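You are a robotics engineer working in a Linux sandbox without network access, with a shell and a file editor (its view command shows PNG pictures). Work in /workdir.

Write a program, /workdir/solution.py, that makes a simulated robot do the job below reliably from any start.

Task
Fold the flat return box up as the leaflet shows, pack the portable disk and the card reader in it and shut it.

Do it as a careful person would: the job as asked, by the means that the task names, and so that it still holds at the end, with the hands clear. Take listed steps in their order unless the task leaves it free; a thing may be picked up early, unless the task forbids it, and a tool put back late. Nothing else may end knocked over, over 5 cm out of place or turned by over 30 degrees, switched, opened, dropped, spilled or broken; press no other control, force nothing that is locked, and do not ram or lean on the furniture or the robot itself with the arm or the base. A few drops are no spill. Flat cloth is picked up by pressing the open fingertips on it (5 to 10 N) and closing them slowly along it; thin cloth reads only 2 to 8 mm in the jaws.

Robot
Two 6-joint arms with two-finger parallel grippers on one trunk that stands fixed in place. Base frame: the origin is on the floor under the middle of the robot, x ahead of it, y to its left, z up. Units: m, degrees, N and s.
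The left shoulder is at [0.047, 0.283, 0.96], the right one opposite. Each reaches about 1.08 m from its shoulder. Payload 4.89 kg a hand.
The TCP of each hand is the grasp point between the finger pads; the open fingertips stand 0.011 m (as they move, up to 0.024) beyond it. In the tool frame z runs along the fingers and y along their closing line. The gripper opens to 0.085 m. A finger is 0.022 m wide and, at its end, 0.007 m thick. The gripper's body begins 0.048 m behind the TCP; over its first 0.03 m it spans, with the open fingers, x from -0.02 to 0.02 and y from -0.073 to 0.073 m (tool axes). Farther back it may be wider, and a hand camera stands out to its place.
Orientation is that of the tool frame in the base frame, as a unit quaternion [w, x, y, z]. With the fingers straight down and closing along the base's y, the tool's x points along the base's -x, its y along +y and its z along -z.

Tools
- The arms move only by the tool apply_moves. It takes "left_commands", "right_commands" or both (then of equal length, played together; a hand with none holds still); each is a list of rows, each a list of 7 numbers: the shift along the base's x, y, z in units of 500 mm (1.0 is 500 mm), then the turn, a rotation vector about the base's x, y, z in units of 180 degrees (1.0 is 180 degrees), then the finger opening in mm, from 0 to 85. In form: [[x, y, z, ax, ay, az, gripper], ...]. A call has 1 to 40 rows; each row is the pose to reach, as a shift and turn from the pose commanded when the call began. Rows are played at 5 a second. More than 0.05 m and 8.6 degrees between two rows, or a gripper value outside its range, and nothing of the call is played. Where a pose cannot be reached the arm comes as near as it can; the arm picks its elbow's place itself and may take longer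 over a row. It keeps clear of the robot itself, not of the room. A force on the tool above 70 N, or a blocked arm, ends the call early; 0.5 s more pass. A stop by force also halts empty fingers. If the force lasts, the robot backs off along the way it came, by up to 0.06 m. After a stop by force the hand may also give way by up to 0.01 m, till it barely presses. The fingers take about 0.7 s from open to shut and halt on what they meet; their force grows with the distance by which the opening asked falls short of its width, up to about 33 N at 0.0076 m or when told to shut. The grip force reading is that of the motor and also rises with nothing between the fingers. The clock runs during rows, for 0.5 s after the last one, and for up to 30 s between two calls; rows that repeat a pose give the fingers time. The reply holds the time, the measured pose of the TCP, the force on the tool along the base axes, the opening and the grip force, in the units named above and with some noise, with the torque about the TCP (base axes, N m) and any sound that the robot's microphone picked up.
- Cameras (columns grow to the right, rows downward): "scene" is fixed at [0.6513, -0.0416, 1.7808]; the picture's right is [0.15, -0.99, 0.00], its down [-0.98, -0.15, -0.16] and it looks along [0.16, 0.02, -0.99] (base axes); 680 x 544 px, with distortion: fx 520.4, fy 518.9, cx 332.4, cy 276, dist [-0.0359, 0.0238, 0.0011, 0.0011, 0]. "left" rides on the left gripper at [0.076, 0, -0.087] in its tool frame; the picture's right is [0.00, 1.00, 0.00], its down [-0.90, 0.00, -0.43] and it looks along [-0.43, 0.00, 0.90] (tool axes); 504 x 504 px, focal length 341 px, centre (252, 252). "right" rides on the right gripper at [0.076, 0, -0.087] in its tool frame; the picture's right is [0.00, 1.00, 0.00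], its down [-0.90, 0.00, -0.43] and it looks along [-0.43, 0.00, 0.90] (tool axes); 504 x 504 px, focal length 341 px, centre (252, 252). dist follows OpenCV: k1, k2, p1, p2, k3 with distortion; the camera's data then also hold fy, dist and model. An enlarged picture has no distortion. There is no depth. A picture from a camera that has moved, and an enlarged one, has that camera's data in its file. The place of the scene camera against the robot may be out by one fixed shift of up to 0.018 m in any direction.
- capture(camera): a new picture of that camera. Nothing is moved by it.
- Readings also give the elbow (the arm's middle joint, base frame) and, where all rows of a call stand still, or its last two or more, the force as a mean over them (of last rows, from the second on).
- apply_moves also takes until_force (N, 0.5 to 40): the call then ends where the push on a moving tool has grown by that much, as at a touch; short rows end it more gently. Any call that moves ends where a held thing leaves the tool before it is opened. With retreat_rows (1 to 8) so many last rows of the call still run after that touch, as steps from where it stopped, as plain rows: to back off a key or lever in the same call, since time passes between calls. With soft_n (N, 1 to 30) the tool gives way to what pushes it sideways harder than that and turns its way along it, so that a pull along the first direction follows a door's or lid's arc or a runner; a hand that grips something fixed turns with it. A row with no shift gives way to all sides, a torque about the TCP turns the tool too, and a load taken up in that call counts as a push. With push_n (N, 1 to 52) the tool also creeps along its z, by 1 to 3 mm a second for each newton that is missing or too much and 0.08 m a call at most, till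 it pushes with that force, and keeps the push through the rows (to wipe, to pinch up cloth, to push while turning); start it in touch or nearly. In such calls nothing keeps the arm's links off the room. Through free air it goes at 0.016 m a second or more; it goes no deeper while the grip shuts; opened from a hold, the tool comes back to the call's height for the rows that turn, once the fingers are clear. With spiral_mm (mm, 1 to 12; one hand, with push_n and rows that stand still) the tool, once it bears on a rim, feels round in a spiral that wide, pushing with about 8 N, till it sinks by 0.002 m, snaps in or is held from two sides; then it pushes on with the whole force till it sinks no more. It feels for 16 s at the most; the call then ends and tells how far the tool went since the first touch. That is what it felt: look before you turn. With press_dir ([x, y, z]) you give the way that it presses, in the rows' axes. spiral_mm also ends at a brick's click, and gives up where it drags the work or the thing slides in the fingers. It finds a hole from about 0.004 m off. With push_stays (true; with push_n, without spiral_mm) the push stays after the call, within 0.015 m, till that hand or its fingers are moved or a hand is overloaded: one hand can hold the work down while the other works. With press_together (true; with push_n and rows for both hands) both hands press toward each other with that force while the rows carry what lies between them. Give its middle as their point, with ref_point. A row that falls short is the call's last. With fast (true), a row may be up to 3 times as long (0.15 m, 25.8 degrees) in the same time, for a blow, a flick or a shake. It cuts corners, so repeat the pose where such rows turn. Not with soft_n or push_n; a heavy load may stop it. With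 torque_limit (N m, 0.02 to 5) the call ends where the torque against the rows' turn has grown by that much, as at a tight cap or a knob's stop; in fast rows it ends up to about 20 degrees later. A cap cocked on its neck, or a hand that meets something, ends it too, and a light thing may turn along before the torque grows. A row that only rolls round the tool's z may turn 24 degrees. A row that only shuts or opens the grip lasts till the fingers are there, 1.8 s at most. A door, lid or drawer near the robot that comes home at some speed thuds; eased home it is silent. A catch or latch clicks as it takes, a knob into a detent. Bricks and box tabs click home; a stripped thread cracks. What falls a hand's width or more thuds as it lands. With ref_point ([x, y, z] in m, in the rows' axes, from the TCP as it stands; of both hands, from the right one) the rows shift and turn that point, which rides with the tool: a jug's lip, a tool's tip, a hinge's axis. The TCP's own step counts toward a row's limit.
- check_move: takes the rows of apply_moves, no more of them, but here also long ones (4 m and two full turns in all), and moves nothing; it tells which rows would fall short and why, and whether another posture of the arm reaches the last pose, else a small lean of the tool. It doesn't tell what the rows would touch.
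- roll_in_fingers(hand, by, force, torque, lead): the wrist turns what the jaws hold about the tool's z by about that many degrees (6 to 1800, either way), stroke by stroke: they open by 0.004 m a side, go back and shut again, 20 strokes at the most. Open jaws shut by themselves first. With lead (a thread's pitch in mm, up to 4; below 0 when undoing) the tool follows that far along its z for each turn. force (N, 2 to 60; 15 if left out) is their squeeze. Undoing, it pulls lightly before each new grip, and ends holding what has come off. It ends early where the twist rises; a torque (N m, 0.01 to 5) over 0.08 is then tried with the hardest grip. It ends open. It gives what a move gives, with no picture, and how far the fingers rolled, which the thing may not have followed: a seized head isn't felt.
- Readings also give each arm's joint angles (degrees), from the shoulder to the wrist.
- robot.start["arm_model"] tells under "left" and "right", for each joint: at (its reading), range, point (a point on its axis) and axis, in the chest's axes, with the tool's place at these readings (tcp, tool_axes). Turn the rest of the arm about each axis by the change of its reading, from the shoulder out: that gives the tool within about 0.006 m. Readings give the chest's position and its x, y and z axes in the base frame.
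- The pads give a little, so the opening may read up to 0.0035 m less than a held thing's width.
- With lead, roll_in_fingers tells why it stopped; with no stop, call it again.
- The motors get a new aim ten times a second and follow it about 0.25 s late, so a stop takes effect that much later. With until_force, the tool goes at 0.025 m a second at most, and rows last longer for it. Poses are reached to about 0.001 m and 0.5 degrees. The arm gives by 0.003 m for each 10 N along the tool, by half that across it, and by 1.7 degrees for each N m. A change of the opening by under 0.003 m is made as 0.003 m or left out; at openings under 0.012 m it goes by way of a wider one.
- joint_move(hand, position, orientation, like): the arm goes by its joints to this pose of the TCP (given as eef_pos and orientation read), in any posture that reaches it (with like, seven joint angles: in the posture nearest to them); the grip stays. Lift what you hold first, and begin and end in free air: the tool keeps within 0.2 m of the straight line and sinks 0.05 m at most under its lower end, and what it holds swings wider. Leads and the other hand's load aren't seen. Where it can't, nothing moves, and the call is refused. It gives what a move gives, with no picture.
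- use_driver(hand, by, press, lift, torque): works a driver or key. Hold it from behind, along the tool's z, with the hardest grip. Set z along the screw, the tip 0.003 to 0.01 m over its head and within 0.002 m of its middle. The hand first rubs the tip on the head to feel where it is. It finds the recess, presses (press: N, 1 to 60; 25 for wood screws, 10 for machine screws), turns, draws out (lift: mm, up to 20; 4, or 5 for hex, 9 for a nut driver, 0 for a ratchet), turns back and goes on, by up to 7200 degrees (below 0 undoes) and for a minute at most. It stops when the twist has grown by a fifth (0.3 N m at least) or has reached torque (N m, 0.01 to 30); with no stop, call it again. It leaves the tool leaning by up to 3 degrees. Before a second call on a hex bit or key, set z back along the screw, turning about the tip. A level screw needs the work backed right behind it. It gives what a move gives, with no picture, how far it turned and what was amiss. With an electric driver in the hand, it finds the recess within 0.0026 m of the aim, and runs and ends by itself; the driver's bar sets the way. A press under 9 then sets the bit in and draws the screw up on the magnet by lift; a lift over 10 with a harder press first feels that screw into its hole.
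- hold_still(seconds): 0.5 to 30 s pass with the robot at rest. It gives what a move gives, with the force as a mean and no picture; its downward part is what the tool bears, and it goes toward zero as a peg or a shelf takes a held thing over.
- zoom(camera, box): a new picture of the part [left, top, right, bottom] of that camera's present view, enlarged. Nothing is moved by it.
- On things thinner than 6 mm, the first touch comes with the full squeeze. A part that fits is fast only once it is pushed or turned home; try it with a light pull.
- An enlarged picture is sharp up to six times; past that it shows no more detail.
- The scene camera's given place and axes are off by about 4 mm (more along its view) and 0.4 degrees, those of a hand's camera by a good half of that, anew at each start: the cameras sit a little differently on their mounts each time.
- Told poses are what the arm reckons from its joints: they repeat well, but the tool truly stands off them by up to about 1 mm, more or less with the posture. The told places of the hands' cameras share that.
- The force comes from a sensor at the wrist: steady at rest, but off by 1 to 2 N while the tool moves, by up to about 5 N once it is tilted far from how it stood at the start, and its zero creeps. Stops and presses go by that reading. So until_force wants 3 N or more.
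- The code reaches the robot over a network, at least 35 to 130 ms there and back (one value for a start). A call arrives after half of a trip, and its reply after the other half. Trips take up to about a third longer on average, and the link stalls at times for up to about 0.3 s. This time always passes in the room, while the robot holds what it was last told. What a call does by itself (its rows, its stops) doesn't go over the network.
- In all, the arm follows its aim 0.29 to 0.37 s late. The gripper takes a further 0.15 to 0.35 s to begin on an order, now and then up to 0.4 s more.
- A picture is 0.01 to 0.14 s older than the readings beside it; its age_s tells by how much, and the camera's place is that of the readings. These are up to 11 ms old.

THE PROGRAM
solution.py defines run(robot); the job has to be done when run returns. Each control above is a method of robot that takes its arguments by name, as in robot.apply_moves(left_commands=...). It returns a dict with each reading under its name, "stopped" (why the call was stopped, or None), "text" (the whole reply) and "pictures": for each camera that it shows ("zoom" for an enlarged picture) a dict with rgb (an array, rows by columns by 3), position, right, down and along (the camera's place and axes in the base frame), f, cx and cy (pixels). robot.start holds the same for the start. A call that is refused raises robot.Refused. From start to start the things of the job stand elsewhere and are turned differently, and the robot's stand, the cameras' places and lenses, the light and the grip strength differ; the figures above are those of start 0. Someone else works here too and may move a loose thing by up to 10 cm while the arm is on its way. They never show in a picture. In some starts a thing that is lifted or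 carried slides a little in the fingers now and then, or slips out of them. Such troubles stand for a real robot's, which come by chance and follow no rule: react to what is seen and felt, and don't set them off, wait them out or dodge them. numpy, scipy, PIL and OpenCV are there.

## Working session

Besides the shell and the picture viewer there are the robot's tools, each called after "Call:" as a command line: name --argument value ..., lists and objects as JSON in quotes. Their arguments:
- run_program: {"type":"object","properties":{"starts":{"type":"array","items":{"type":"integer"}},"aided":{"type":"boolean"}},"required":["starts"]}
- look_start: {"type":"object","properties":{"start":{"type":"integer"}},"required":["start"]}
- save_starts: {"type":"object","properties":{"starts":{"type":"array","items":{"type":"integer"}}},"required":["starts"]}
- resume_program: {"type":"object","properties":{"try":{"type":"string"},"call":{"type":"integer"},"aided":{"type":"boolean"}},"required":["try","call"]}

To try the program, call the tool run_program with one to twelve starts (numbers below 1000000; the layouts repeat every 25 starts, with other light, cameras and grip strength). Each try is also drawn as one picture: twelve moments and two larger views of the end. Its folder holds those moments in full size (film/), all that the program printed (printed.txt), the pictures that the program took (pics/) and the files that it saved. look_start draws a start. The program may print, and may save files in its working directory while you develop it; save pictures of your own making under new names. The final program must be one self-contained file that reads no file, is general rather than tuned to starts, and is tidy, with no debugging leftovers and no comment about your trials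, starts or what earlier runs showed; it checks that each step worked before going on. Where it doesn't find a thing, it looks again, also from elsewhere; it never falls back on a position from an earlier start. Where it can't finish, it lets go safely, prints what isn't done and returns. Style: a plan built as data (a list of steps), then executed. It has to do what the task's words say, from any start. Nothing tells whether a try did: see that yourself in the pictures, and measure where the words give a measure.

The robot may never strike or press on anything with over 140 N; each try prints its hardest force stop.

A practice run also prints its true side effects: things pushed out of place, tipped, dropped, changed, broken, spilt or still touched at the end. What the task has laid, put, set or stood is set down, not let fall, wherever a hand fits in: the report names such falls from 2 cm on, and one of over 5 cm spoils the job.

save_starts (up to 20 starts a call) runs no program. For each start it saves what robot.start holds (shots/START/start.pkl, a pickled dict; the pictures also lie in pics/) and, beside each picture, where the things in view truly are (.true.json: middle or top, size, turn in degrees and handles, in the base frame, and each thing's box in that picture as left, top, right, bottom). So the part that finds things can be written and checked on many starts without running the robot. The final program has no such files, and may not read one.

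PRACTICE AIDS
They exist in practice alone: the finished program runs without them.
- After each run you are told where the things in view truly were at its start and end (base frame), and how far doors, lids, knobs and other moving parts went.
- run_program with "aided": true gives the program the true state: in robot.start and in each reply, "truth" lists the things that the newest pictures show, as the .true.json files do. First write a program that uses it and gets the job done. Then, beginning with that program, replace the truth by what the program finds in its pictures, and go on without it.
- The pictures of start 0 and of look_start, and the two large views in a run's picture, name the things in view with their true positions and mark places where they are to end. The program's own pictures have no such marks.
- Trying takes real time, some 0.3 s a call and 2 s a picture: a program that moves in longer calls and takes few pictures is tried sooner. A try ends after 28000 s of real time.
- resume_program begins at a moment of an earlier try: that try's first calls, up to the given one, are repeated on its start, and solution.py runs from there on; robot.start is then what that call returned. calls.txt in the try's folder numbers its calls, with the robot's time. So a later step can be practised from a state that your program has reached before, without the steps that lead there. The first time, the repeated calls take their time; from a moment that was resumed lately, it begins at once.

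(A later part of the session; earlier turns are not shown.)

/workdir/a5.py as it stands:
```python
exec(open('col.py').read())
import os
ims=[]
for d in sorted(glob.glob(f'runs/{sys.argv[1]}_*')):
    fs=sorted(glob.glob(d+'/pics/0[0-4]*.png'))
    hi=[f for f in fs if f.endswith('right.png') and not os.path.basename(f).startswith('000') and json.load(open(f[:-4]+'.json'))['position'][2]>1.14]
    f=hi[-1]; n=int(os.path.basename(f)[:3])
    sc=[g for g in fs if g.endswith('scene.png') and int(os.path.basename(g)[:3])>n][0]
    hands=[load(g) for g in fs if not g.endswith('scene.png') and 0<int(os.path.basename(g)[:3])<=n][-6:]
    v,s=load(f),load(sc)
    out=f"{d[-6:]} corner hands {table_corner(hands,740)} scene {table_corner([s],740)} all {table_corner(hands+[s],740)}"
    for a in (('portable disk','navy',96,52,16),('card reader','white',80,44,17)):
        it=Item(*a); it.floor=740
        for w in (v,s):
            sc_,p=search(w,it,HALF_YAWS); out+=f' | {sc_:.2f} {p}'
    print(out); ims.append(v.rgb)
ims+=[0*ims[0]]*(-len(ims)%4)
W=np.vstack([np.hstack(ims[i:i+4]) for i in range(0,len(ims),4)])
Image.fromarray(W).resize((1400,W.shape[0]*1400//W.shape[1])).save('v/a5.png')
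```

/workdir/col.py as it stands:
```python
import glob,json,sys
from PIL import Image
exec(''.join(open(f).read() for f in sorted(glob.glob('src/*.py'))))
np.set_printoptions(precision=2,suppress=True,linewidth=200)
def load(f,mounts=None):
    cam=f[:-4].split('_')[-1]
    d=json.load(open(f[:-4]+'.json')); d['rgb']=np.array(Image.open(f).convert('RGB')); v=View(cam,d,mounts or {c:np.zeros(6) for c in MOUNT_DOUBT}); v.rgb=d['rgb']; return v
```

Call:
run_program --starts '[6002,6003,6005,6006,6007,6009,6010,6015,6016,6018,6019,6021]'

```text
start 6002: the program ran to its end; ended at 738 s after 277 calls; force stops 0; side effects: none; picture: runs/074_start6002/film.png
truly, at the start (base frame, m): flat return box middle [0.764, 0.176, 0.741], turned -10.0 degrees; portable disk middle [0.844, -0.197, 0.748], turned -48.0 degrees; flat return box inside top [0.765, 0.178, 0.743], turned -10.0 degrees; card reader middle [0.714, -0.075, 0.748], turned -108.0 degrees; flat return box left lid wing middle [0.693, 0.396, 0.741], turned to 0.0 degrees (shut 90.0, open 0.0); flat return box left back ear middle [0.665, 0.297, 0.741], turned to 0.0 degrees (shut 90.0, open 0.0); flat return box lid middle [0.799, 0.374, 0.741], turned to 0.0 degrees (shut 90.0, open 0.0); flat return box back wall middle [0.782, 0.278, 0.741], turned to -0.0 degrees (shut 90.0, open 0.0); flat return box left side middle [0.648, 0.196, 0.741], turned to -0.0 degrees (shut 90.0, open 0.0); flat return box lid flap middle [0.814, 0.466, 0.741], turned to 0.0 degrees (shut 90.0, open 0.0); flat return box inner wall middle [0.737, 0.016, 0.741], turned to -0.0 degrees (shut 90.0, open 0.0); flat return box right lid wing middle [0.905, 0.359, 0.741], turned to 0.0 degrees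 (shut 90.0, open 0.0); flat return box wall top middle [0.742, 0.045, 0.741], turned to -0.0 degrees (shut 90.0, open 0.0); flat return box right back ear middle [0.898, 0.257, 0.741], turned to 0.0 degrees (shut 90.0, open 0.0); flat return box left front ear middle [0.631, 0.095, 0.741], turned to -0.0 degrees (shut 90.0, open 0.0); flat return box front wall middle [0.747, 0.074, 0.741], turned to -0.0 degrees (shut 90.0, open 0.0)
truly, at the end (base frame, m): flat return box middle [0.744, 0.123, 0.741], turned 0.0 degrees; portable disk middle [0.791, 0.126, 0.751], turned -86.0 degrees; flat return box inside top [0.744, 0.124, 0.743], turned 0.0 degrees; card reader middle [0.719, 0.126, 0.751], turned 90.0 degrees; flat return box left back ear middle [0.682, 0.197, 0.768], turned to 89.6 degrees (shut 90.0, open 0.0); flat return box left front ear middle [0.681, 0.05, 0.768], turned to 89.6 degrees (shut 90.0, open 0.0); flat return box wall top middle [0.744, 0.049, 0.795], turned to 86.2 degrees (shut 90.0, open 0.0); flat return box back wall middle [0.744, 0.2, 0.768], turned to 89.6 degrees (shut 90.0, open 0.0); flat return box front wall middle [0.744, 0.046, 0.768], turned to 89.5 degrees (shut 90.0, open 0.0); flat return box inner wall middle [0.744, 0.053, 0.769], turned to 93.0 degrees (shut 90.0, open 0.0); flat return box lid flap middle [0.744, 0.057, 0.769], turned to 88.3 degrees (shut 90.0, open 0.0); flat return box left lid wing middle [0.656, 0.126, 0.772], turned to 88.0 degrees (shut 90.0, open 0.0); flat return box left side middle [0.652, 0.123, 0.768], turned to 89.5 degrees (shut 90.0, open 0.0)
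truly, parts that move: flat return box left lid wing turns from 90 (shut) to 0 (open) degrees: 0 at the start, 0 to 166.7 on the way, 88 at the end; flat return box left back ear turns from 90 (shut) to 0 (open) degrees: 0 at the start, -78.8 to 90.1 on the way, 89.6 at the end; flat return box lid turns from 90 (shut) to 0 (open) degrees: 0 at the start, -0.2 to 91.8 on the way, 91.8 at the end; flat return box back wall turns from 90 (shut) to 0 (open) degrees: -0 at the start, -1.1 to 90.5 on the way, 89.6 at the end; flat return box left side turns from 90 (shut) to 0 (open) degrees: -0 at the start, -0 to 161.9 on the way, 89.5 at the end; flat return box lid flap turns from 90 (shut) to 0 (open) degrees: 0 at the start, 0 to 127.2 on the way, 88.3 at the end; flat return box inner wall turns from 90 (shut) to 0 (open) degrees: -0 at the start, -0.1 to 125.8 on the way, 93 at the end; flat return box right lid wing turns from 90 (shut) to 0 (open) degrees: 0 at the start, 0 to 165.7 on the way, 88 at the end
Done.

start 6003: the program ran to its end; ended at 723 s after 276 calls; force stops 0; side effects: none; picture: runs/074_start6003/film.png
truly, at the start (base frame, m): flat return box middle [0.776, 0.139, 0.741], turned -5.0 degrees; portable disk middle [0.687, -0.129, 0.748], turned -137.0 degrees; flat return box inside top [0.776, 0.141, 0.743], turned -5.0 degrees; card reader middle [0.783, -0.176, 0.748], turned -90.0 degrees; flat return box left side middle [0.659, 0.15, 0.741], turned to 0.0 degrees (shut 90.0, open 0.0); flat return box left back ear middle [0.668, 0.252, 0.741], turned to 0.0 degrees (shut 90.0, open 0.0); flat return box left front ear middle [0.65, 0.048, 0.741], turned to -0.0 degrees (shut 90.0, open 0.0); flat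 return box left lid wing middle [0.688, 0.352, 0.741], turned to 0.0 degrees (shut 90.0, open 0.0); flat return box back wall middle [0.786, 0.242, 0.741], turned to -0.0 degrees (shut 90.0, open 0.0); flat return box front wall middle [0.767, 0.036, 0.741], turned to -0.0 degrees (shut 90.0, open 0.0); flat return box wall top middle [0.764, 0.007, 0.741], turned to -0.0 degrees (shut 90.0, open 0.0); flat return box lid middle [0.794, 0.34, 0.741], turned to 0.0 degrees (shut 90.0, open 0.0); flat return box inner wall middle [0.762, -0.023, 0.741], turned to -0.0 degrees (shut 90.0, open 0.0)
truly, at the end (base frame, m): flat return box middle [0.743, 0.125, 0.741], turned 0.0 degrees; portable disk middle [0.79, 0.124, 0.751], turned 94.0 degrees; flat return box inside top [0.743, 0.127, 0.743], turned 0.0 degrees; card reader middle [0.718, 0.128, 0.751], turned -90.0 degrees; flat return box left back ear middle [0.681, 0.199, 0.768], turned to 89.8 degrees (shut 90.0, open 0.0); flat return box left front ear middle [0.681, 0.052, 0.768], turned to 89.6 degrees (shut 90.0, open 0.0); flat return box wall top middle [0.743, 0.052, 0.795], turned to 88.0 degrees (shut 90.0, open 0.0); flat return box back wall middle [0.744, 0.202, 0.768], turned to 90.3 degrees (shut 90.0, open 0.0); flat return box front wall middle [0.743, 0.048, 0.768], turned to 89.5 degrees (shut 90.0, open 0.0); flat return box inner wall middle [0.743, 0.056, 0.769], turned to 91.2 degrees (shut 90.0, open 0.0); flat return box lid flap middle [0.743, 0.059, 0.768], turned to 88.8 degrees (shut 90.0, open 0.0); flat return box left lid wing middle [0.656, 0.128, 0.772], turned to 88.0 degrees (shut 90.0, open 0.0); flat return box left side middle [0.652, 0.125, 0.768], turned to 89.7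 degrees (shut 90.0, open 0.0); flat return box right back ear middle [0.806, 0.199, 0.768], turned to 89.8 degrees (shut 90.0, open 0.0)
truly, parts that move: flat return box left side turns from 90 (shut) to 0 (open) degrees: 0 at the start, 0 to 161.9 on the way, 89.7 at the end; flat return box left back ear turns from 90 (shut) to 0 (open) degrees: 0 at the start, -78.9 to 90.1 on the way, 89.8 at the end; flat return box left front ear turns from 90 (shut) to 0 (open) degrees: -0 at the start, -78.8 to 90.1 on the way, 89.6 at the end; flat return box left lid wing turns from 90 (shut) to 0 (open) degrees: 0 at the start, 0 to 166.5 on the way, 88 at the end; flat return box back wall turns from 90 (shut) to 0 (open) degrees: -0 at the start, -0.8 to 90.5 on the way, 90.3 at the end; flat return box front wall turns from 90 (shut) to 0 (open) degrees: -0 at the start, -0 to 90.6 on the way, 89.5 at the end; flat return box wall top turns from 90 (shut) to 0 (open) degrees: -0 at the start, -0 to 89.1 on the way, 88 at the end; flat return box lid turns from 90 (shut) to 0 (open) degrees: 0 at the start, -0.2 to 91.4 on the way, 91.4 at the end
Done.

start 6005: the program ran to its end; ended at 748 s after 276 calls; force stops 0; side effects: none; picture: runs/074_start6005/film.png
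truly, at the start (base frame, m): flat return box middle [0.839, 0.11, 0.741], turned 26.0 degrees; portable disk middle [0.703, -0.127, 0.748], turned -49.0 degrees; flat return box inside top [0.838, 0.112, 0.743], turned 26.0 degrees; card reader middle [0.882, -0.159, 0.748], turned -65.0 degrees; flat return box lid flap middle [0.71, 0.375, 0.741], turned to 0.0 degrees (shut 90.0, open 0.0); flat return box left lid wing middle [0.653, 0.247, 0.741], turned to 0.0 degrees (shut 90.0, open 0.0); flat return box lid middle [0.751, 0.291, 0.741], turned to 0.0 degrees (shut 90.0, open 0.0); flat return box left back ear middle [0.688, 0.151, 0.741], turned to 0.0 degrees (shut 90.0, open 0.0); flat return box right lid wing middle [0.846, 0.341, 0.741], turned to 0.0 degrees (shut 90.0, open 0.0); flat return box back wall middle [0.794, 0.203, 0.741], turned to -0.0 degrees (shut 90.0, open 0.0); flat return box right back ear middle [0.9, 0.254, 0.741], turned to 0.0 degrees (shut 90.0, open 0.0); flat return box left side middle [0.732, 0.058, 0.741], turned to -0.0 degrees (shut 90.0, open 0.0)
truly, at the end (base frame, m): flat return box middle [0.743, 0.124, 0.741], turned 0.0 degrees; portable disk middle [0.791, 0.128, 0.751], turned -83.0 degrees; flat return box inside top [0.743, 0.126, 0.743], turned 0.0 degrees; card reader middle [0.72, 0.127, 0.751], turned -89.0 degrees; flat return box left back ear middle [0.681, 0.198, 0.768], turned to 89.6 degrees (shut 90.0, open 0.0); flat return box left front ear middle [0.681, 0.051, 0.768], turned to 89.6 degrees (shut 90.0, open 0.0); flat return box wall top middle [0.743, 0.051, 0.795], turned to 86.4 degrees (shut 90.0, open 0.0); flat return box back wall middle [0.744, 0.201, 0.768], turned to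 90.0 degrees (shut 90.0, open 0.0); flat return box front wall middle [0.743, 0.048, 0.768], turned to 89.5 degrees (shut 90.0, open 0.0); flat return box inner wall middle [0.743, 0.055, 0.769], turned to 92.8 degrees (shut 90.0, open 0.0); flat return box lid flap middle [0.743, 0.058, 0.769], turned to 88.9 degrees (shut 90.0, open 0.0); flat return box left lid wing middle [0.656, 0.127, 0.773], turned to 88.0 degrees (shut 90.0, open 0.0); flat return box left side middle [0.652, 0.125, 0.768], turned to 89.6 degrees (shut 90.0, open 0.0)
truly, parts that move: flat return box lid flap turns from 90 (shut) to 0 (open) degrees: 0 at the start, 0 to 129.4 on the way, 88.9 at the end; flat return box left lid wing turns from 90 (shut) to 0 (open) degrees: 0 at the start, 0 to 167.5 on the way, 88 at the end; flat return box lid turns from 90 (shut) to 0 (open) degrees: 0 at the start, -0.2 to 91.4 on the way, 91.4 at the end; flat return box left back ear turns from 90 (shut) to 0 (open) degrees: 0 at the start, -78.8 to 90.1 on the way, 89.6 at the end; flat return box right lid wing turns from 90 (shut) to 0 (open) degrees: 0 at the start, 0 to 166.7 on the way, 88 at the end; flat return box back wall turns from 90 (shut) to 0 (open) degrees: -0 at the start, -1 to 90.5 on the way, 90 at the end; flat return box right back ear turns from 90 (shut) to 0 (open) degrees: 0 at the start, -77.8 to 90.1 on the way, 89.7 at the end; flat return box left side turns from 90 (shut) to 0 (open) degrees: -0 at the start, -0 to 161.6 on the way, 89.6 at the end
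Done.

start 6006: the program ran to its end; ended at 745 s after 289 calls; force stops 0; side effects: none; picture: runs/074_start6006/film.png
truly, at the start (base frame, m): flat return box middle [0.74, 0.161, 0.741], turned 12.0 degrees; portable disk middle [0.684, -0.104, 0.748], turned -57.0 degrees; flat return box inside top [0.74, 0.163, 0.743], turned 12.0 degrees; card reader middle [0.814, -0.102, 0.748], turned -121.0 degrees; flat return box left lid wing middle [0.591, 0.337, 0.741], turned to 0.0 degrees (shut 90.0, open 0.0); flat return box lid middle [0.697, 0.357, 0.741], turned to -0.0 degrees (shut 90.0, open 0.0); flat return box lid flap middle [0.676, 0.449, 0.741], turned to 0.0 degrees (shut 90.0, open 0.0); flat return box left back ear middle [0.603, 0.236, 0.741], turned to 0.0 degrees (shut 90.0, open 0.0); flat return box back wall middle [0.718, 0.262, 0.741], turned to -0.0 degrees (shut 90.0, open 0.0); flat return box right lid wing middle [0.801, 0.384, 0.741], turned to 0.0 degrees (shut 90.0, open 0.0); flat return box right back ear middle [0.833, 0.287, 0.741], turned to 0.0 degrees (shut 90.0, open 0.0); flat return box left side middle [0.625, 0.135, 0.741], turned to 0.0 degrees (shut 90.0, open 0.0); flat return box left front ear middle [0.647, 0.035, 0.741], turned to -0.0 degrees (shut 90.0, open 0.0); flat return box right side middle [0.856, 0.187, 0.741], turned to -0.0 degrees (shut 90.0, open 0.0); flat return box front wall middle [0.763, 0.06, 0.741], turned to -0.0 degrees (shut 90.0, open 0.0); flat return box inner wall middle [0.775, 0.002, 0.741], turned to -0.0 degrees (shut 90.0, open 0.0)
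truly, at the end (base frame, m): flat return box middle [0.743, 0.123, 0.741], turned 0.0 degrees; portable disk middle [0.79, 0.129, 0.751], turned -85.0 degrees; flat return box inside top [0.743, 0.125, 0.743], turned 0.0 degrees; card reader middle [0.719, 0.125, 0.751], turned 90.0 degrees; laser pickup middle [0.678, 0.75, 0.745], turned -80.0 degrees; flat return box left back ear middle [0.681, 0.197, 0.768], turned to 89.6 degrees (shut 90.0, open 0.0); flat return box left front ear middle [0.681, 0.05, 0.768], turned to 89.6 degrees (shut 90.0, open 0.0); spindle platter middle [0.778, 0.73, 0.745], turned -90.0 degrees; flat return box wall top middle [0.743, 0.05, 0.795], turned to 86.2 degrees (shut 90.0, open 0.0); flat return box back wall middle [0.743, 0.2, 0.768], turned to 89.3 degrees (shut 90.0, open 0.0); flat return box front wall middle [0.743, 0.046, 0.768], turned to 89.5 degrees (shut 90.0, open 0.0); flat return box inner wall middle [0.743, 0.053, 0.769], turned to 93.1 degrees (shut 90.0, open 0.0); flat return box lid flap middle [0.743, 0.057, 0.768], turned to 87.7 degrees (shut 90.0, open 0.0); flat return box left lid wing middle [0.655, 0.126, 0.772], turned to 88.1 degrees (shut 90.0, open 0.0); flat return box left side middle [0.651, 0.123, 0.768], turned to 89.8 degrees (shut 90.0, open 0.0)
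truly, parts that move: flat return box left lid wing turns from 90 (shut) to 0 (open) degrees: 0 at the start, 0 to 167.3 on the way, 88.1 at the end; flat return box lid turns from 90 (shut) to 0 (open) degrees: -0 at the start, -0.2 to 92.4 on the way, 92.4 at the end; flat return box lid flap turns from 90 (shut) to 0 (open) degrees: 0 at the start, 0 to 128.6 on the way, 87.7 at the end; flat return box left back ear turns from 90 (shut) to 0 (open) degrees: 0 at the start, -78.9 to 90.1 on the way, 89.6 at the end; flat return box back wall turns from 90 (shut) to 0 (open) degrees: -0 at the start, -1 to 90.5 on the way, 89.3 at the end; flat return box right lid wing turns from 90 (shut) to 0 (open) degrees: 0 at the start, 0 to 168.2 on the way, 88.1 at the end; flat return box right back ear turns from 90 (shut) to 0 (open) degrees: 0 at the start, -78.1 to 90.1 on the way, 89.6 at the end; flat return box left side turns from 90 (shut) to 0 (open) degrees: 0 at the start, 0 to 161.9 on the way, 89.8 at the end
The left side fell back.
Done.

start 6007: the program ran to its end; ended at 698 s after 272 calls; force stops 0; side effects: none; picture: runs/074_start6007/film.png
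truly, at the start (base frame, m): flat return box middle [0.826, 0.149, 0.741], turned -15.0 degrees; portable disk middle [0.833, -0.213, 0.748], turned 141.0 degrees; flat return box inside top [0.827, 0.151, 0.743], turned -15.0 degrees; card reader middle [0.96, -0.09, 0.748], turned 83.0 degrees; flat return box left back ear middle [0.738, 0.278, 0.741], turned to 0.0 degrees (shut 90.0, open 0.0); flat return box left side middle [0.712, 0.179, 0.741], turned to -0.0 degrees (shut 90.0, open 0.0); flat return box left lid wing middle [0.775, 0.374, 0.741], turned to 0.0 degrees (shut 90.0, open 0.0); flat return box back wall middle [0.852, 0.249, 0.741], turned to -0.0 degrees (shut 90.0, open 0.0); flat return box left front ear middle [0.686, 0.08, 0.741], turned to -0.0 degrees (shut 90.0, open 0.0); flat return box lid middle [0.877, 0.344, 0.741], turned to 0.0 degrees (shut 90.0, open 0.0); flat return box front wall middle [0.8, 0.049, 0.741], turned to -0.0 degrees (shut 90.0, open 0.0); flat return box inner wall middle [0.785, -0.008, 0.741], turned to -0.0 degrees (shut 90.0, open 0.0); flat return box wall top middle [0.792, 0.02, 0.741], turned to -0.0 degrees (shut 90.0, open 0.0); flat return box right back ear middle [0.966, 0.218, 0.741], turned to 0.0 degrees (shut 90.0, open 0.0); flat return box lid flap middle [0.901, 0.434, 0.741], turned to 0.0 degrees (shut 90.0, open 0.0); flat return box right side middle [0.94, 0.119, 0.741], turned to -0.0 degrees (shut 90.0, open 0.0)
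truly, at the end (base frame, m): flat return box middle [0.769, 0.125, 0.741], turned 0.0 degrees; portable disk middle [0.816, 0.127, 0.751], turned 96.0 degrees; flat return box inside top [0.769, 0.127, 0.743], turned 0.0 degrees; card reader middle [0.744, 0.128, 0.751], turned 90.0 degrees; flat return box left back ear middle [0.706, 0.198, 0.768], turned to 89.5 degrees (shut 90.0, open 0.0); flat return box left front ear middle [0.706, 0.052, 0.768], turned to 89.6 degrees (shut 90.0, open 0.0); flat return box wall top middle [0.769, 0.051, 0.795], turned to 86.3 degrees (shut 90.0, open 0.0); flat return box back wall middle [0.769, 0.203, 0.768], turned to 87.5 degrees (shut 90.0, open 0.0); flat return box front wall middle [0.769, 0.048, 0.768], turned to 89.5 degrees (shut 90.0, open 0.0); flat return box lid flap middle [0.769, 0.06, 0.776], turned to 88.6 degrees (shut 90.0, open 0.0); flat return box inner wall middle [0.769, 0.055, 0.769], turned to 92.9 degrees (shut 90.0, open 0.0); flat return box left lid wing middle [0.681, 0.128, 0.776], turned to 88.0 degrees (shut 90.0, open 0.0)
truly, parts that move: flat return box left back ear turns from 90 (shut) to 0 (open) degrees: 0 at the start, -78.9 to 90.1 on the way, 89.5 at the end; flat return box left side turns from 90 (shut) to 0 (open) degrees: -0 at the start, -0 to 161.6 on the way, 89.7 at the end; flat return box left lid wing turns from 90 (shut) to 0 (open) degrees: 0 at the start, 0 to 166.5 on the way, 88 at the end; flat return box back wall turns from 90 (shut) to 0 (open) degrees: -0 at the start, -0.7 to 90.5 on the way, 87.5 at the end; flat return box left front ear turns from 90 (shut) to 0 (open) degrees: -0 at the start, -78.8 to 90.3 on the way, 89.6 at the end; flat return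 box lid turns from 90 (shut) to 0 (open) degrees: 0 at the start, -0.2 to 91.2 on the way, 90.9 at the end; flat return box front wall turns from 90 (shut) to 0 (open) degrees: -0 at the start, -0 to 90.5 on the way, 89.5 at the end; flat return box inner wall turns from 90 (shut) to 0 (open) degrees: -0 at the start, -0.3 to 124.9 on the way, 92.9 at the end
Done.

start 6009: the program ran to its end; ended at 726 s after 284 calls; force stops 0; side effects: none; picture: runs/074_start6009/film.png
truly, at the start (base frame, m): flat return box middle [0.827, 0.224, 0.741], turned -2.0 degrees; portable disk middle [0.829, -0.18, 0.748], turned -21.0 degrees; flat return box inside top [0.827, 0.226, 0.743], turned -2.0 degrees; card reader middle [0.813, -0.044, 0.748], turned -60.0 degrees; flat return box left side middle [0.709, 0.228, 0.741], turned to 0.0 degrees (shut 90.0, open 0.0); flat return box left back ear middle [0.712, 0.33, 0.741], turned to 0.0 degrees (shut 90.0, open 0.0); flat return box left front ear middle [0.706, 0.125, 0.741], turned to -0.0 degrees (shut 90.0, open 0.0); flat return box left lid wing middle [0.726, 0.432, 0.741], turned to 0.0 degrees (shut 90.0, open 0.0); flat return box inner wall middle [0.822, 0.061, 0.741], turned to -0.0 degrees (shut 90.0, open 0.0); flat return box back wall middle [0.83, 0.327, 0.741], turned to -0.0 degrees (shut 90.0, open 0.0); flat return box wall top middle [0.823, 0.091, 0.741], turned to -0.0 degrees (shut 90.0, open 0.0); flat return box front wall middle [0.824, 0.121, 0.741], turned to -0.0 degrees (shut 90.0, open 0.0); flat return box lid middle [0.833, 0.425, 0.741], turned to 0.0 degrees (shut 90.0, open 0.0); flat return box lid flap middle [0.836, 0.519, 0.741], turned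 to 0.0 degrees (shut 90.0, open 0.0)
truly, at the end (base frame, m): flat return box middle [0.767, 0.122, 0.741], turned 0.0 degrees; portable disk middle [0.813, 0.125, 0.751], turned -84.0 degrees; flat return box inside top [0.767, 0.123, 0.743], turned 0.0 degrees; card reader middle [0.742, 0.123, 0.751], turned -91.0 degrees; flat return box left back ear middle [0.705, 0.195, 0.768], turned to 89.6 degrees (shut 90.0, open 0.0); flat return box left front ear middle [0.705, 0.049, 0.768], turned to 89.6 degrees (shut 90.0, open 0.0); flat return box wall top middle [0.767, 0.048, 0.795], turned to 86.6 degrees (shut 90.0, open 0.0); flat return box back wall middle [0.768, 0.198, 0.768], turned to 89.7 degrees (shut 90.0, open 0.0); flat return box front wall middle [0.767, 0.045, 0.768], turned to 89.5 degrees (shut 90.0, open 0.0); flat return box inner wall middle [0.767, 0.052, 0.769], turned to 92.6 degrees (shut 90.0, open 0.0); flat return box lid flap middle [0.767, 0.056, 0.77], turned to 88.7 degrees (shut 90.0, open 0.0)
truly, parts that move: flat return box left side turns from 90 (shut) to 0 (open) degrees: 0 at the start, 0 to 161.8 on the way, 89.7 at the end; flat return box left back ear turns from 90 (shut) to 0 (open) degrees: 0 at the start, -78.8 to 90.1 on the way, 89.6 at the end; flat return box left front ear turns from 90 (shut) to 0 (open) degrees: -0 at the start, -78.9 to 90.2 on the way, 89.6 at the end; flat return box left lid wing turns from 90 (shut) to 0 (open) degrees: 0 at the start, 0 to 167 on the way, 88 at the end; flat return box inner wall turns from 90 (shut) to 0 (open) degrees: -0 at the start, -0.3 to 123 on the way, 92.6 at the end; flat return box back wall turns from 90 (shut) to 0 (open) degrees: -0 at the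 start, -1.1 to 90.5 on the way, 89.7 at the end; flat return box wall top turns from 90 (shut) to 0 (open) degrees: -0 at the start, -0 to 88.2 on the way, 86.6 at the end; flat return box front wall turns from 90 (shut) to 0 (open) degrees: -0 at the start, -0 to 90.5 on the way, 89.5 at the end
Done.

start 6010: the program ran to its end; ended at 737 s after 273 calls; force stops 0; side effects: none; picture: runs/074_start6010/film.png
truly, at the start (base frame, m): flat return box middle [0.845, 0.191, 0.741], turned 14.0 degrees; portable disk middle [0.672, -0.184, 0.748], turned -106.0 degrees; flat return box inside top [0.844, 0.192, 0.743], turned 14.0 degrees; card reader middle [0.808, -0.078, 0.748], turned -69.0 degrees; flat return box left back ear middle [0.705, 0.262, 0.741], turned to 0.0 degrees (shut 90.0, open 0.0); flat return box left lid wing middle [0.691, 0.363, 0.741], turned to 0.0 degrees (shut 90.0, open 0.0); flat return box left side middle [0.73, 0.162, 0.741], turned to 0.0 degrees (shut 90.0, open 0.0); flat return box back wall middle [0.82, 0.291, 0.741], turned to -0.0 degrees (shut 90.0, open 0.0); flat return box lid middle [0.796, 0.386, 0.741], turned to 0.0 degrees (shut 90.0, open 0.0); flat return box left front ear middle [0.755, 0.063, 0.741], turned to -0.0 degrees (shut 90.0, open 0.0); flat return box lid flap middle [0.773, 0.477, 0.741], turned to 0.0 degrees (shut 90.0, open 0.0); flat return box front wall middle [0.87, 0.091, 0.741], turned to -0.0 degrees (shut 90.0, open 0.0); flat return box right back ear middle [0.934, 0.319, 0.741], turned to 0.0 degrees (shut 90.0, open 0.0); flat return box right lid wing middle [0.899, 0.415, 0.741], turned to 0.0 degrees (shut 90.0, open 0.0)
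truly, at the end (base frame, m): flat return box middle [0.744, 0.124, 0.741], turned 0.0 degrees; portable disk middle [0.792, 0.127, 0.751], turned 95.0 degrees; flat return box inside top [0.744, 0.126, 0.743], turned 0.0 degrees; card reader middle [0.721, 0.126, 0.751], turned -90.0 degrees; laser pickup middle [0.678, 0.75, 0.745], turned -80.0 degrees; flat return box left back ear middle [0.682, 0.198, 0.768], turned to 89.8 degrees (shut 90.0, open 0.0); flat return box left front ear middle [0.682, 0.051, 0.768], turned to 89.6 degrees (shut 90.0, open 0.0); spindle platter middle [0.778, 0.73, 0.745], turned -90.0 degrees; flat return box wall top middle [0.744, 0.051, 0.795], turned to 87.0 degrees (shut 90.0, open 0.0); flat return box back wall middle [0.744, 0.201, 0.768], turned to 90.2 degrees (shut 90.0, open 0.0); flat return box front wall middle [0.744, 0.048, 0.768], turned to 89.5 degrees (shut 90.0, open 0.0); flat return box inner wall middle [0.744, 0.055, 0.769], turned to 92.2 degrees (shut 90.0, open 0.0); flat return box lid flap middle [0.744, 0.058, 0.77], turned to 89.3 degrees (shut 90.0, open 0.0); flat return box left lid wing middle [0.657, 0.126, 0.773], turned to 88.0 degrees (shut 90.0, open 0.0); flat return box left side middle [0.653, 0.124, 0.768], turned to 89.8 degrees (shut 90.0, open 0.0)
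truly, parts that move: flat return box left back ear turns from 90 (shut) to 0 (open) degrees: 0 at the start, -78.8 to 90.1 on the way, 89.8 at the end; flat return box left lid wing turns from 90 (shut) to 0 (open) degrees: 0 at the start, 0 to 166.5 on the way, 88 at the end; flat return box left side turns from 90 (shut) to 0 (open) degrees: 0 at the start, 0 to 161.6 on the way, 89.8 at the end; flat return box back wall turns from 90 (shut) to 0 (open) degrees: -0 at the start, -0.9 to 90.5 on the way, 90.2 at the end; flat return box lid turns from 90 (shut) to 0 (open) degrees: 0 at the start, -0.2 to 90.9 on the way, 90.9 at the end; flat return box left front ear turns from 90 (shut) to 0 (open) degrees: -0 at the start, -78.9 to 90.3 on the way, 89.6 at the end; flat return box lid flap turns from 90 (shut) to 0 (open) degrees: 0 at the start, 0 to 130.9 on the way, 89.3 at the end; flat return box front wall turns from 90 (shut) to 0 (open) degrees: -0 at the start, -0 to 90.5 on the way, 89.5 at the end
Done.

start 6015: the program ran to its end; ended at 742 s after 280 calls; force stops 0; side effects: none; picture: runs/074_start6015/film.png
truly, at the start (base frame, m): flat return box middle [0.75, 0.15, 0.741], turned -6.0 degrees; portable disk middle [0.728, -0.127, 0.748], turned -137.0 degrees; flat return box inside top [0.75, 0.152, 0.743], turned -6.0 degrees; card reader middle [0.963, -0.145, 0.748], turned -138.0 degrees; flat return box left side middle [0.632, 0.163, 0.741], turned to 0.0 degrees (shut 90.0, open 0.0); flat return box left back ear middle [0.643, 0.265, 0.741], turned to 0.0 degrees (shut 90.0, open 0.0); flat return box left front ear middle [0.622, 0.061, 0.741], turned to -0.0 degrees (shut 90.0, open 0.0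); flat return box left lid wing middle [0.664, 0.365, 0.741], turned to 0.0 degrees (shut 90.0, open 0.0); flat return box back wall middle [0.761, 0.253, 0.741], turned to -0.0 degrees (shut 90.0, open 0.0); flat return box front wall middle [0.739, 0.048, 0.741], turned to -0.0 degrees (shut 90.0, open 0.0); flat return box lid middle [0.771, 0.351, 0.741], turned to 0.0 degrees (shut 90.0, open 0.0); flat return box wall top middle [0.736, 0.018, 0.741], turned to -0.0 degrees (shut 90.0, open 0.0); flat return box inner wall middle [0.733, -0.011, 0.741], turned to -0.0 degrees (shut 90.0, open 0.0); flat return box right side middle [0.868, 0.138, 0.741], turned to 0.0 degrees (shut 90.0, open 0.0); flat return box right back ear middle [0.878, 0.24, 0.741], turned to 0.0 degrees (shut 90.0, open 0.0); flat return box lid flap middle [0.78, 0.444, 0.741], turned to 0.0 degrees (shut 90.0, open 0.0)
truly, at the end (base frame, m): flat return box middle [0.742, 0.125, 0.741], turned 0.0 degrees; portable disk middle [0.79, 0.129, 0.751], turned 95.0 degrees; flat return box inside top [0.742, 0.127, 0.743], turned 0.0 degrees; card reader middle [0.718, 0.127, 0.751], turned -90.0 degrees; laser pickup middle [0.678, 0.75, 0.745], turned -80.0 degrees; flat return box left back ear middle [0.68, 0.198, 0.768], turned to 89.7 degrees (shut 90.0, open 0.0); spindle platter middle [0.778, 0.73, 0.745], turned -90.0 degrees; flat return box left front ear middle [0.68, 0.052, 0.768], turned to 89.6 degrees (shut 90.0, open 0.0); flat return box wall top middle [0.742, 0.051, 0.795], turned to 87.1 degrees (shut 90.0, open 0.0); flat return box back wall middle [0.742, 0.201, 0.768], turned to 90.2 degrees (shut 90.0, open 0.0); flat return box front wall middle [0.742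, 0.048, 0.768], turned to 89.5 degrees (shut 90.0, open 0.0); flat return box inner wall middle [0.742, 0.055, 0.769], turned to 92.1 degrees (shut 90.0, open 0.0); flat return box lid flap middle [0.742, 0.059, 0.769], turned to 89.0 degrees (shut 90.0, open 0.0); flat return box left lid wing middle [0.654, 0.127, 0.772], turned to 88.0 degrees (shut 90.0, open 0.0); flat return box left side middle [0.65, 0.125, 0.768], turned to 89.4 degrees (shut 90.0, open 0.0); flat return box right back ear middle [0.804, 0.198, 0.768], turned to 89.7 degrees (shut 90.0, open 0.0)
truly, parts that move: flat return box left side turns from 90 (shut) to 0 (open) degrees: 0 at the start, 0 to 161.7 on the way, 89.4 at the end; flat return box left back ear turns from 90 (shut) to 0 (open) degrees: 0 at the start, -78.8 to 90.1 on the way, 89.7 at the end; flat return box left front ear turns from 90 (shut) to 0 (open) degrees: -0 at the start, -78.8 to 90.1 on the way, 89.6 at the end; flat return box left lid wing turns from 90 (shut) to 0 (open) degrees: 0 at the start, 0 to 166 on the way, 88 at the end; flat return box back wall turns from 90 (shut) to 0 (open) degrees: -0 at the start, -1.2 to 90.5 on the way, 90.2 at the end; flat return box front wall turns from 90 (shut) to 0 (open) degrees: -0 at the start, -0 to 90.5 on the way, 89.5 at the end; flat return box lid turns from 90 (shut) to 0 (open) degrees: 0 at the start, -0.2 to 91.3 on the way, 91.3 at the end; flat return box wall top turns from 90 (shut) to 0 (open) degrees: -0 at the start, -0 to 88.6 on the way, 87.1 at the end
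Done.

start 6016: the program ran to its end; ended at 788 s after 295 calls; force stops 0; side effects: none; picture: runs/074_start6016/film.png
truly, at the start (base frame, m): flat return box middle [0.812, 0.089, 0.741], turned 1.0 degrees; portable disk middle [0.843, -0.249, 0.748], turned -138.0 degrees; flat return box inside top [0.812, 0.091, 0.743], turned 1.0 degrees; card reader middle [1.024, -0.329, 0.748], turned -61.0 degrees; flat return box left back ear middle [0.692, 0.19, 0.741], turned to 0.0 degrees (shut 90.0, open 0.0); flat return box left lid wing middle [0.702, 0.292, 0.741], turned to 0.0 degrees (shut 90.0, open 0.0); flat return box left side middle [0.693, 0.088, 0.741], turned to 0.0 degrees (shut 90.0, open 0.0); flat return box back wall middle [0.81, 0.193, 0.741], turned to -0.0 degrees (shut 90.0, open 0.0); flat return box lid middle [0.809, 0.291, 0.741], turned to 0.0 degrees (shut 90.0, open 0.0); flat return box left front ear middle [0.695, -0.015, 0.741], turned to -0.0 degrees (shut 90.0, open 0.0); flat return box lid flap middle [0.808, 0.384, 0.741], turned to 0.0 degrees (shut 90.0, open 0.0); flat return box inner wall middle [0.814, -0.073, 0.741], turned to -0.0 degrees (shut 90.0, open 0.0); flat return box front wall middle [0.813, -0.014, 0.741], turned to -0.0 degrees (shut 90.0, open 0.0)
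truly, at the end (base frame, m): flat return box middle [0.768, 0.126, 0.741], turned 0.0 degrees; portable disk middle [0.815, 0.128, 0.751], turned 96.0 degrees; flat return box inside top [0.768, 0.128, 0.743], turned 0.0 degrees; card reader middle [0.745, 0.127, 0.751], turned -90.0 degrees; flat return box left back ear middle [0.705, 0.199, 0.768], turned to 89.8 degrees (shut 90.0, open 0.0); flat return box left front ear middle [0.706, 0.052, 0.768], turned to 89.6 degrees (shut 90.0, open 0.0); flat return box wall top middle [0.768, 0.052, 0.795], turned to 85.4 degrees (shut 90.0, open 0.0); flat return box back wall middle [0.768, 0.202, 0.768], turned to 90.2 degrees (shut 90.0, open 0.0); flat return box front wall middle [0.768, 0.049, 0.768], turned to 89.5 degrees (shut 90.0, open 0.0); flat return box inner wall middle [0.768, 0.056, 0.769], turned to 93.8 degrees (shut 90.0, open 0.0); flat return box lid flap middle [0.768, 0.06, 0.771], turned to 89.8 degrees (shut 90.0, open 0.0); flat return box left lid wing middle [0.68, 0.127, 0.773], turned to 88.0 degrees (shut 90.0, open 0.0)
truly, parts that move: flat return box left back ear turns from 90 (shut) to 0 (open) degrees: 0 at the start, -78.8 to 90.1 on the way, 89.8 at the end; flat return box left lid wing turns from 90 (shut) to 0 (open) degrees: 0 at the start, 0 to 166.2 on the way, 88 at the end; flat return box left side turns from 90 (shut) to 0 (open) degrees: 0 at the start, 0 to 161.7 on the way, 89.5 at the end; flat return box back wall turns from 90 (shut) to 0 (open) degrees: -0 at the start, -1 to 90.5 on the way, 90.2 at the end; flat return box lid turns from 90 (shut) to 0 (open) degrees: 0 at the start, -0.2 to 90.5 on the way, 90.5 at the end; flat return box left front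 ear turns from 90 (shut) to 0 (open) degrees: -0 at the start, -78.8 to 90.1 on the way, 89.6 at the end; flat return box lid flap turns from 90 (shut) to 0 (open) degrees: 0 at the start, 0 to 131.2 on the way, 89.8 at the end; flat return box inner wall turns from 90 (shut) to 0 (open) degrees: -0 at the start, -0.3 to 125.3 on the way, 93.8 at the end
Could not pack the card reader: stopped in row 16 (right hand): the held thing left the tool; the commanded pose is now the measured one.
Done.

start 6018: the program ran to its end; ended at 759 s after 283 calls; force stops 0; side effects: none; picture: runs/074_start6018/film.png
truly, at the start (base frame, m): flat return box middle [0.763, 0.172, 0.741], turned -25.0 degrees; portable disk middle [1.008, -0.06, 0.748], turned -59.0 degrees; flat return box inside top [0.764, 0.174, 0.743], turned -25.0 degrees; card reader middle [0.785, -0.098, 0.748], turned -70.0 degrees; flat return box left side middle [0.657, 0.223, 0.741], turned to -0.0 degrees (shut 90.0, open 0.0); flat return box left back ear middle [0.701, 0.315, 0.741], turned to 0.0 degrees (shut 90.0, open 0.0); flat return box left front ear middle [0.613, 0.13, 0.741], turned to -0.0 degrees (shut 90.0, open 0.0); flat return box left lid wing middle [0.754, 0.403, 0.741], turned to 0.0 degrees (shut 90.0, open 0.0); flat return box back wall middle [0.808, 0.266, 0.741], turned to -0.0 degrees (shut 90.0, open 0.0); flat return box front wall middle [0.719, 0.079, 0.741], turned to -0.0 degrees (shut 90.0, open 0.0); flat return box lid middle [0.849, 0.354, 0.741], turned to 0.0 degrees (shut 90.0, open 0.0); flat return box inner wall middle [0.694, 0.025, 0.741], turned to -0.0 degrees (shut 90.0, open 0.0); flat return box wall top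 middle [0.707, 0.052, 0.741], turned to -0.0 degrees (shut 90.0, open 0.0); flat return box right front ear middle [0.826, 0.029, 0.741], turned to -0.0 degrees (shut 90.0, open 0.0); flat return box right side middle [0.87, 0.122, 0.741], turned to -0.0 degrees (shut 90.0, open 0.0); flat return box right back ear middle [0.914, 0.215, 0.741], turned to 0.0 degrees (shut 90.0, open 0.0)
truly, at the end (base frame, m): flat return box middle [0.743, 0.124, 0.741], turned 0.0 degrees; portable disk middle [0.791, 0.128, 0.751], turned 96.0 degrees; flat return box inside top [0.743, 0.126, 0.743], turned 0.0 degrees; card reader middle [0.719, 0.126, 0.751], turned -90.0 degrees; laser pickup middle [0.678, 0.75, 0.745], turned -80.0 degrees; flat return box left back ear middle [0.681, 0.198, 0.768], turned to 89.6 degrees (shut 90.0, open 0.0); flat return box left front ear middle [0.681, 0.051, 0.768], turned to 89.6 degrees (shut 90.0, open 0.0); spindle platter middle [0.778, 0.73, 0.745], turned -90.0 degrees; flat return box wall top middle [0.743, 0.051, 0.795], turned to 87.1 degrees (shut 90.0, open 0.0); flat return box back wall middle [0.743, 0.201, 0.768], turned to 89.7 degrees (shut 90.0, open 0.0); flat return box front wall middle [0.743, 0.047, 0.768], turned to 89.5 degrees (shut 90.0, open 0.0); flat return box inner wall middle [0.743, 0.054, 0.769], turned to 92.1 degrees (shut 90.0, open 0.0); flat return box lid flap middle [0.743, 0.058, 0.769], turned to 88.5 degrees (shut 90.0, open 0.0); flat return box left lid wing middle [0.656, 0.127, 0.773], turned to 88.0 degrees (shut 90.0, open 0.0); flat return box left side middle [0.652, 0.124, 0.768], turned to 89.6 degrees (shut 90.0, open 0.0)
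truly, parts that move: flat return box left side turns from 90 (shut) to 0 (open) degrees: -0 at the start, -0 to 161.8 on the way, 89.6 at the end; flat return box left back ear turns from 90 (shut) to 0 (open) degrees: 0 at the start, -78.8 to 90.1 on the way, 89.6 at the end; flat return box left front ear turns from 90 (shut) to 0 (open) degrees: -0 at the start, -78.8 to 90.1 on the way, 89.6 at the end; flat return box left lid wing turns from 90 (shut) to 0 (open) degrees: 0 at the start, 0 to 165.4 on the way, 88 at the end; flat return box back wall turns from 90 (shut) to 0 (open) degrees: -0 at the start, -0.4 to 90.5 on the way, 89.7 at the end; flat return box front wall turns from 90 (shut) to 0 (open) degrees: -0 at the start, -0 to 90.5 on the way, 89.5 at the end; flat return box lid turns from 90 (shut) to 0 (open) degrees: 0 at the start, -0.2 to 91.6 on the way, 91.6 at the end; flat return box inner wall turns from 90 (shut) to 0 (open) degrees: -0 at the start, -0.1 to 126.2 on the way, 92.1 at the end
Done.

start 6019: the program ran to its end; ended at 783 s after 289 calls; force stops 0; side effects: none; picture: runs/074_start6019/film.png
truly, at the start (base frame, m): flat return box middle [0.755, 0.198, 0.741], turned 22.0 degrees; portable disk middle [0.752, -0.058, 0.748], turned 84.0 degrees; flat return box inside top [0.755, 0.199, 0.743], turned 22.0 degrees; card reader middle [0.96, -0.058, 0.748], turned -71.0 degrees; flat return box left lid wing middle [0.58, 0.348, 0.741], turned to 0.0 degrees (shut 90.0, open 0.0); flat return box left back ear middle [0.608, 0.25, 0.741], turned to 0.0 degrees (shut 90.0, open 0.0); flat return box lid middle [0.681, 0.385, 0.741], turned to -0.0 degrees (shut 90.0, open 0.0);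 flat return box back wall middle [0.717, 0.294, 0.741], turned to -0.0 degrees (shut 90.0, open 0.0); flat return box lid flap middle [0.647, 0.472, 0.741], turned to 0.0 degrees (shut 90.0, open 0.0); flat return box left side middle [0.645, 0.154, 0.741], turned to 0.0 degrees (shut 90.0, open 0.0); flat return box right lid wing middle [0.78, 0.427, 0.741], turned to 0.0 degrees (shut 90.0, open 0.0); flat return box right back ear middle [0.827, 0.336, 0.741], turned to 0.0 degrees (shut 90.0, open 0.0); flat return box left front ear middle [0.683, 0.059, 0.741], turned to -0.0 degrees (shut 90.0, open 0.0); flat return box right side middle [0.865, 0.241, 0.741], turned to -0.0 degrees (shut 90.0, open 0.0); flat return box inner wall middle [0.815, 0.046, 0.741], turned to -0.0 degrees (shut 90.0, open 0.0); flat return box front wall middle [0.793, 0.102, 0.741], turned to -0.0 degrees (shut 90.0, open 0.0)
truly, at the end (base frame, m): flat return box middle [0.744, 0.124, 0.741], turned 0.0 degrees; portable disk middle [0.792, 0.128, 0.751], turned -88.0 degrees; flat return box inside top [0.744, 0.126, 0.743], turned 0.0 degrees; card reader middle [0.719, 0.126, 0.751], turned -90.0 degrees; laser pickup middle [0.678, 0.75, 0.745], turned -80.0 degrees; flat return box left back ear middle [0.682, 0.198, 0.768], turned to 89.7 degrees (shut 90.0, open 0.0); flat return box left front ear middle [0.681, 0.051, 0.768], turned to 89.6 degrees (shut 90.0, open 0.0); spindle platter middle [0.778, 0.73, 0.745], turned -90.0 degrees; flat return box wall top middle [0.744, 0.051, 0.795], turned to 86.7 degrees (shut 90.0, open 0.0); flat return box back wall middle [0.744, 0.201, 0.768], turned to 90.1 degrees (shut 90.0, open 0.0); flat return box front wall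 middle [0.744, 0.047, 0.768], turned to 89.5 degrees (shut 90.0, open 0.0); flat return box inner wall middle [0.744, 0.055, 0.769], turned to 92.6 degrees (shut 90.0, open 0.0); flat return box lid flap middle [0.744, 0.058, 0.768], turned to 88.5 degrees (shut 90.0, open 0.0); flat return box left lid wing middle [0.656, 0.127, 0.772], turned to 88.4 degrees (shut 90.0, open 0.0); flat return box left side middle [0.652, 0.125, 0.768], turned to 89.5 degrees (shut 90.0, open 0.0)
truly, parts that move: flat return box left lid wing turns from 90 (shut) to 0 (open) degrees: 0 at the start, 0 to 168.5 on the way, 88.4 at the end; flat return box left back ear turns from 90 (shut) to 0 (open) degrees: 0 at the start, -78.8 to 90.1 on the way, 89.7 at the end; flat return box lid turns from 90 (shut) to 0 (open) degrees: -0 at the start, -0.2 to 91.7 on the way, 91.7 at the end; flat return box back wall turns from 90 (shut) to 0 (open) degrees: -0 at the start, -1 to 90.5 on the way, 90.1 at the end; flat return box lid flap turns from 90 (shut) to 0 (open) degrees: 0 at the start, 0 to 129.5 on the way, 88.5 at the end; flat return box left side turns from 90 (shut) to 0 (open) degrees: 0 at the start, 0 to 161.9 on the way, 89.5 at the end; flat return box right lid wing turns from 90 (shut) to 0 (open) degrees: 0 at the start, 0 to 166.4 on the way, 88 at the end; flat return box right back ear turns from 90 (shut) to 0 (open) degrees: 0 at the start, -77.6 to 90.1 on the way, 89.7 at the end
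Done.

start 6021: the program ran to its end; ended at 770 s after 294 calls; force stops 0; side effects: none; picture: runs/074_start6021/film.png
truly, at the start (base frame, m): flat return box middle [0.804, 0.178, 0.741], turned 1.0 degrees; portable disk middle [0.752, -0.11, 0.748], turned 17.0 degrees; flat return box inside top [0.804, 0.179, 0.743], turned 1.0 degrees; card reader middle [0.994, -0.121, 0.748], turned -47.0 degrees; flat return box left back ear middle [0.685, 0.279, 0.741], turned to 0.0 degrees (shut 90.0, open 0.0); flat return box left side middle [0.686, 0.176, 0.741], turned to -0.0 degrees (shut 90.0, open 0.0); flat return box left lid wing middle [0.694, 0.381, 0.741], turned to 0.0 degrees (shut 90.0, open 0.0); flat return box left front ear middle [0.687, 0.074, 0.741], turned to -0.0 degrees (shut 90.0, open 0.0); flat return box back wall middle [0.803, 0.281, 0.741], turned to -0.0 degrees (shut 90.0, open 0.0); flat return box lid middle [0.802, 0.379, 0.741], turned to 0.0 degrees (shut 90.0, open 0.0); flat return box front wall middle [0.805, 0.074, 0.741], turned to -0.0 degrees (shut 90.0, open 0.0)
truly, at the end (base frame, m): flat return box middle [0.743, 0.124, 0.741], turned 0.0 degrees; portable disk middle [0.79, 0.127, 0.751], turned -84.0 degrees; flat return box inside top [0.743, 0.125, 0.743], turned 0.0 degrees; card reader middle [0.72, 0.126, 0.751], turned 90.0 degrees; flat return box left back ear middle [0.681, 0.197, 0.768], turned to 89.6 degrees (shut 90.0, open 0.0); flat return box left front ear middle [0.681, 0.05, 0.768], turned to 89.6 degrees (shut 90.0, open 0.0); flat return box wall top middle [0.743, 0.05, 0.795], turned to 87.1 degrees (shut 90.0, open 0.0); flat return box back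 wall middle [0.744, 0.2, 0.768], turned to 90.0 degrees (shut 90.0, open 0.0); flat return box front wall middle [0.743, 0.047, 0.768], turned to 89.5 degrees (shut 90.0, open 0.0); flat return box inner wall middle [0.743, 0.054, 0.769], turned to 92.1 degrees (shut 90.0, open 0.0); flat return box lid flap middle [0.743, 0.057, 0.769], turned to 88.8 degrees (shut 90.0, open 0.0); flat return box left lid wing middle [0.656, 0.126, 0.773], turned to 88.1 degrees (shut 90.0, open 0.0); flat return box left side middle [0.652, 0.124, 0.768], turned to 89.8 degrees (shut 90.0, open 0.0)
truly, parts that move: flat return box left back ear turns from 90 (shut) to 0 (open) degrees: 0 at the start, -78.8 to 90.1 on the way, 89.6 at the end; flat return box left side turns from 90 (shut) to 0 (open) degrees: -0 at the start, -0 to 161.8 on the way, 89.8 at the end; flat return box left lid wing turns from 90 (shut) to 0 (open) degrees: 0 at the start, 0 to 165.3 on the way, 88.1 at the end; flat return box left front ear turns from 90 (shut) to 0 (open) degrees: -0 at the start, -78.8 to 90.2 on the way, 89.6 at the end; flat return box back wall turns from 90 (shut) to 0 (open) degrees: -0 at the start, -0.9 to 90.5 on the way, 90 at the end; flat return box lid turns from 90 (shut) to 0 (open) degrees: 0 at the start, -0.2 to 91.4 on the way, 91.4 at the end; flat return box front wall turns from 90 (shut) to 0 (open) degrees: -0 at the start, -0 to 90.6 on the way, 89.5 at the end; flat return box lid flap turns from 90 (shut) to 0 (open) degrees: 0 at the start, 0 to 129.1 on the way, 88.8 at the end
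Could not pack the card reader: the card reader is not where it was seen.
Done.
```

```bash
cd /workdir && python3 a5.py 074 | cut -c1-200; ls runs/074_start6007/film | tail -4; ls runs/074_start6007/pics | tail -4; tail -22 runs/074_start6007/calls.txt | cut -c1-200; python3 - <<'E'
from PIL import Image
import glob
W=Image.new('RGB',(1512,504))
for i,r in enumerate(('6007','6009','6016')):
    W.paste(Image.open(sorted(glob.glob(f'runs/074_start{r}/pics/*_right.png'))[-1]),(504*i,0))
W.save('v/a8.png')
E
```

```text
rt6002 corner hands [ 600. -296.] scene [ 600. -296.] all [ 600. -296.] | 0.84 [ 843. -197.  -45.] | 0.87 [ 846. -194.  -45.] | 0.85 [714. -74.  70.] | 0.90 [714. -71.  70.]
rt6003 corner hands [ 603. -293.] scene [ 600. -314.] all [ 600. -314.] | 0.79 [ 687. -128.   40.] | 0.88 [ 687. -143.   45.] | 0.91 [ 783. -176.  -90.] | 0.91 [ 786. -191.  -90.]
rt6005 corner hands [ 603. -245.] scene [ 591. -251.] all [ 591. -251.] | 0.71 [ 705. -125.  -50.] | 0.84 [ 693. -131.  -45.] | 0.73 [ 882. -155.  -65.] | 0.91 [ 876. -161.  -65.]
rt6006 corner hands [ 603. -296.] scene [ 600. -293.] all [ 600. -296.] | 0.66 [ 687. -101.  -60.] | 0.84 [684. -98. -55.] | 0.89 [ 819. -101.   60.] | 0.92 [816. -95.  60.]
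rt6007 corner hands [ 648. -299.] scene [ 654. -284.] all [ 648. -299.] | 0.85 [ 828. -212.  -40.] | 0.86 [ 837. -197.  -40.] | 0.53 [1086.  232.  -85.] | 0.92 [966. -74.  85.]
rt6009 corner hands [ 651. -248.] scene [ 651. -254.] all [ 651. -254.] | 0.85 [ 831. -179.  -20.] | 0.89 [ 831. -185.  -20.] | 0.89 [819. -41. -60.] | 0.91 [816. -50. -60.]
rt6010 corner hands [ 600. -299.] scene [ 600. -296.] all [ 600. -299.] | 0.82 [ 669. -185.   70.] | 0.84 [ 672. -182.   75.] | 0.90 [807. -77. -70.] | 0.92 [813. -74. -70.]
rt6015 corner hands [ 597. -299.] scene [ 606. -299.] all [ 597. -302.] | 0.84 [ 723. -128.   40.] | 0.82 [ 732. -128.   40.] | 0.51 [1044.   52.  -90.] | 0.91 [ 972. -146.   40.]
rt6016 corner hands [ 648. -398.] scene [ 642. -401.] all [ 642. -401.] | 0.86 [ 840. -248.   40.] | 0.89 [ 834. -251.   40.] | 0.72 [1020. -326.  -65.] | 0.93 [1017. -332.  -60.]
rt6018 corner hands [ 597. -296.] scene [ 600. -308.] all [ 600. -308.] | 0.48 [996. -38. -60.] | 0.85 [1011.  -65.  -60.] | 0.87 [786. -98. -70.] | 0.93 [ 789. -107.  -70.]
rt6019 corner hands [ 597. -302.] scene [ 600. -305.] all [ 597. -305.] | 0.81 [750. -59.  85.] | 0.79 [753. -62.  85.] | 0.73 [963. -56. -70.] | 0.91 [966. -62. -70.]
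rt6021 corner hands [ 600. -248.] scene [ 600. -260.] all [ 600. -260.] | 0.81 [ 750. -110.   15.] | 0.86 [ 753. -122.   20.] | 0.47 [1065.  232.   40.] | 0.90 [ 996. -134.  -50.]
08_357s.png
09_448s.png
10_598s.png
11_698s.png
298_left.json
298_left.png
313_right.json
313_right.png
251 633.7 s capture
252 637.5 s apply_moves
253 642.2 s apply_moves
254 645.5 s apply_moves
255 648.0 s apply_moves
256 648.0 s capture
257 652.9 s apply_moves
258 657.2 s apply_moves
259 662.8 s apply_moves
260 663.9 s apply_moves
261 668.4 s apply_moves
262 670.5 s apply_moves
263 674.2 s apply_moves
264 680.4 s apply_moves
265 682.9 s apply_moves
266 684.6 s apply_moves
267 686.2 s apply_moves
268 690.8 s apply_moves
269 692.9 s apply_moves
270 692.9 s capture
271 695.4 s apply_moves
272 698.3 s apply_moves
```

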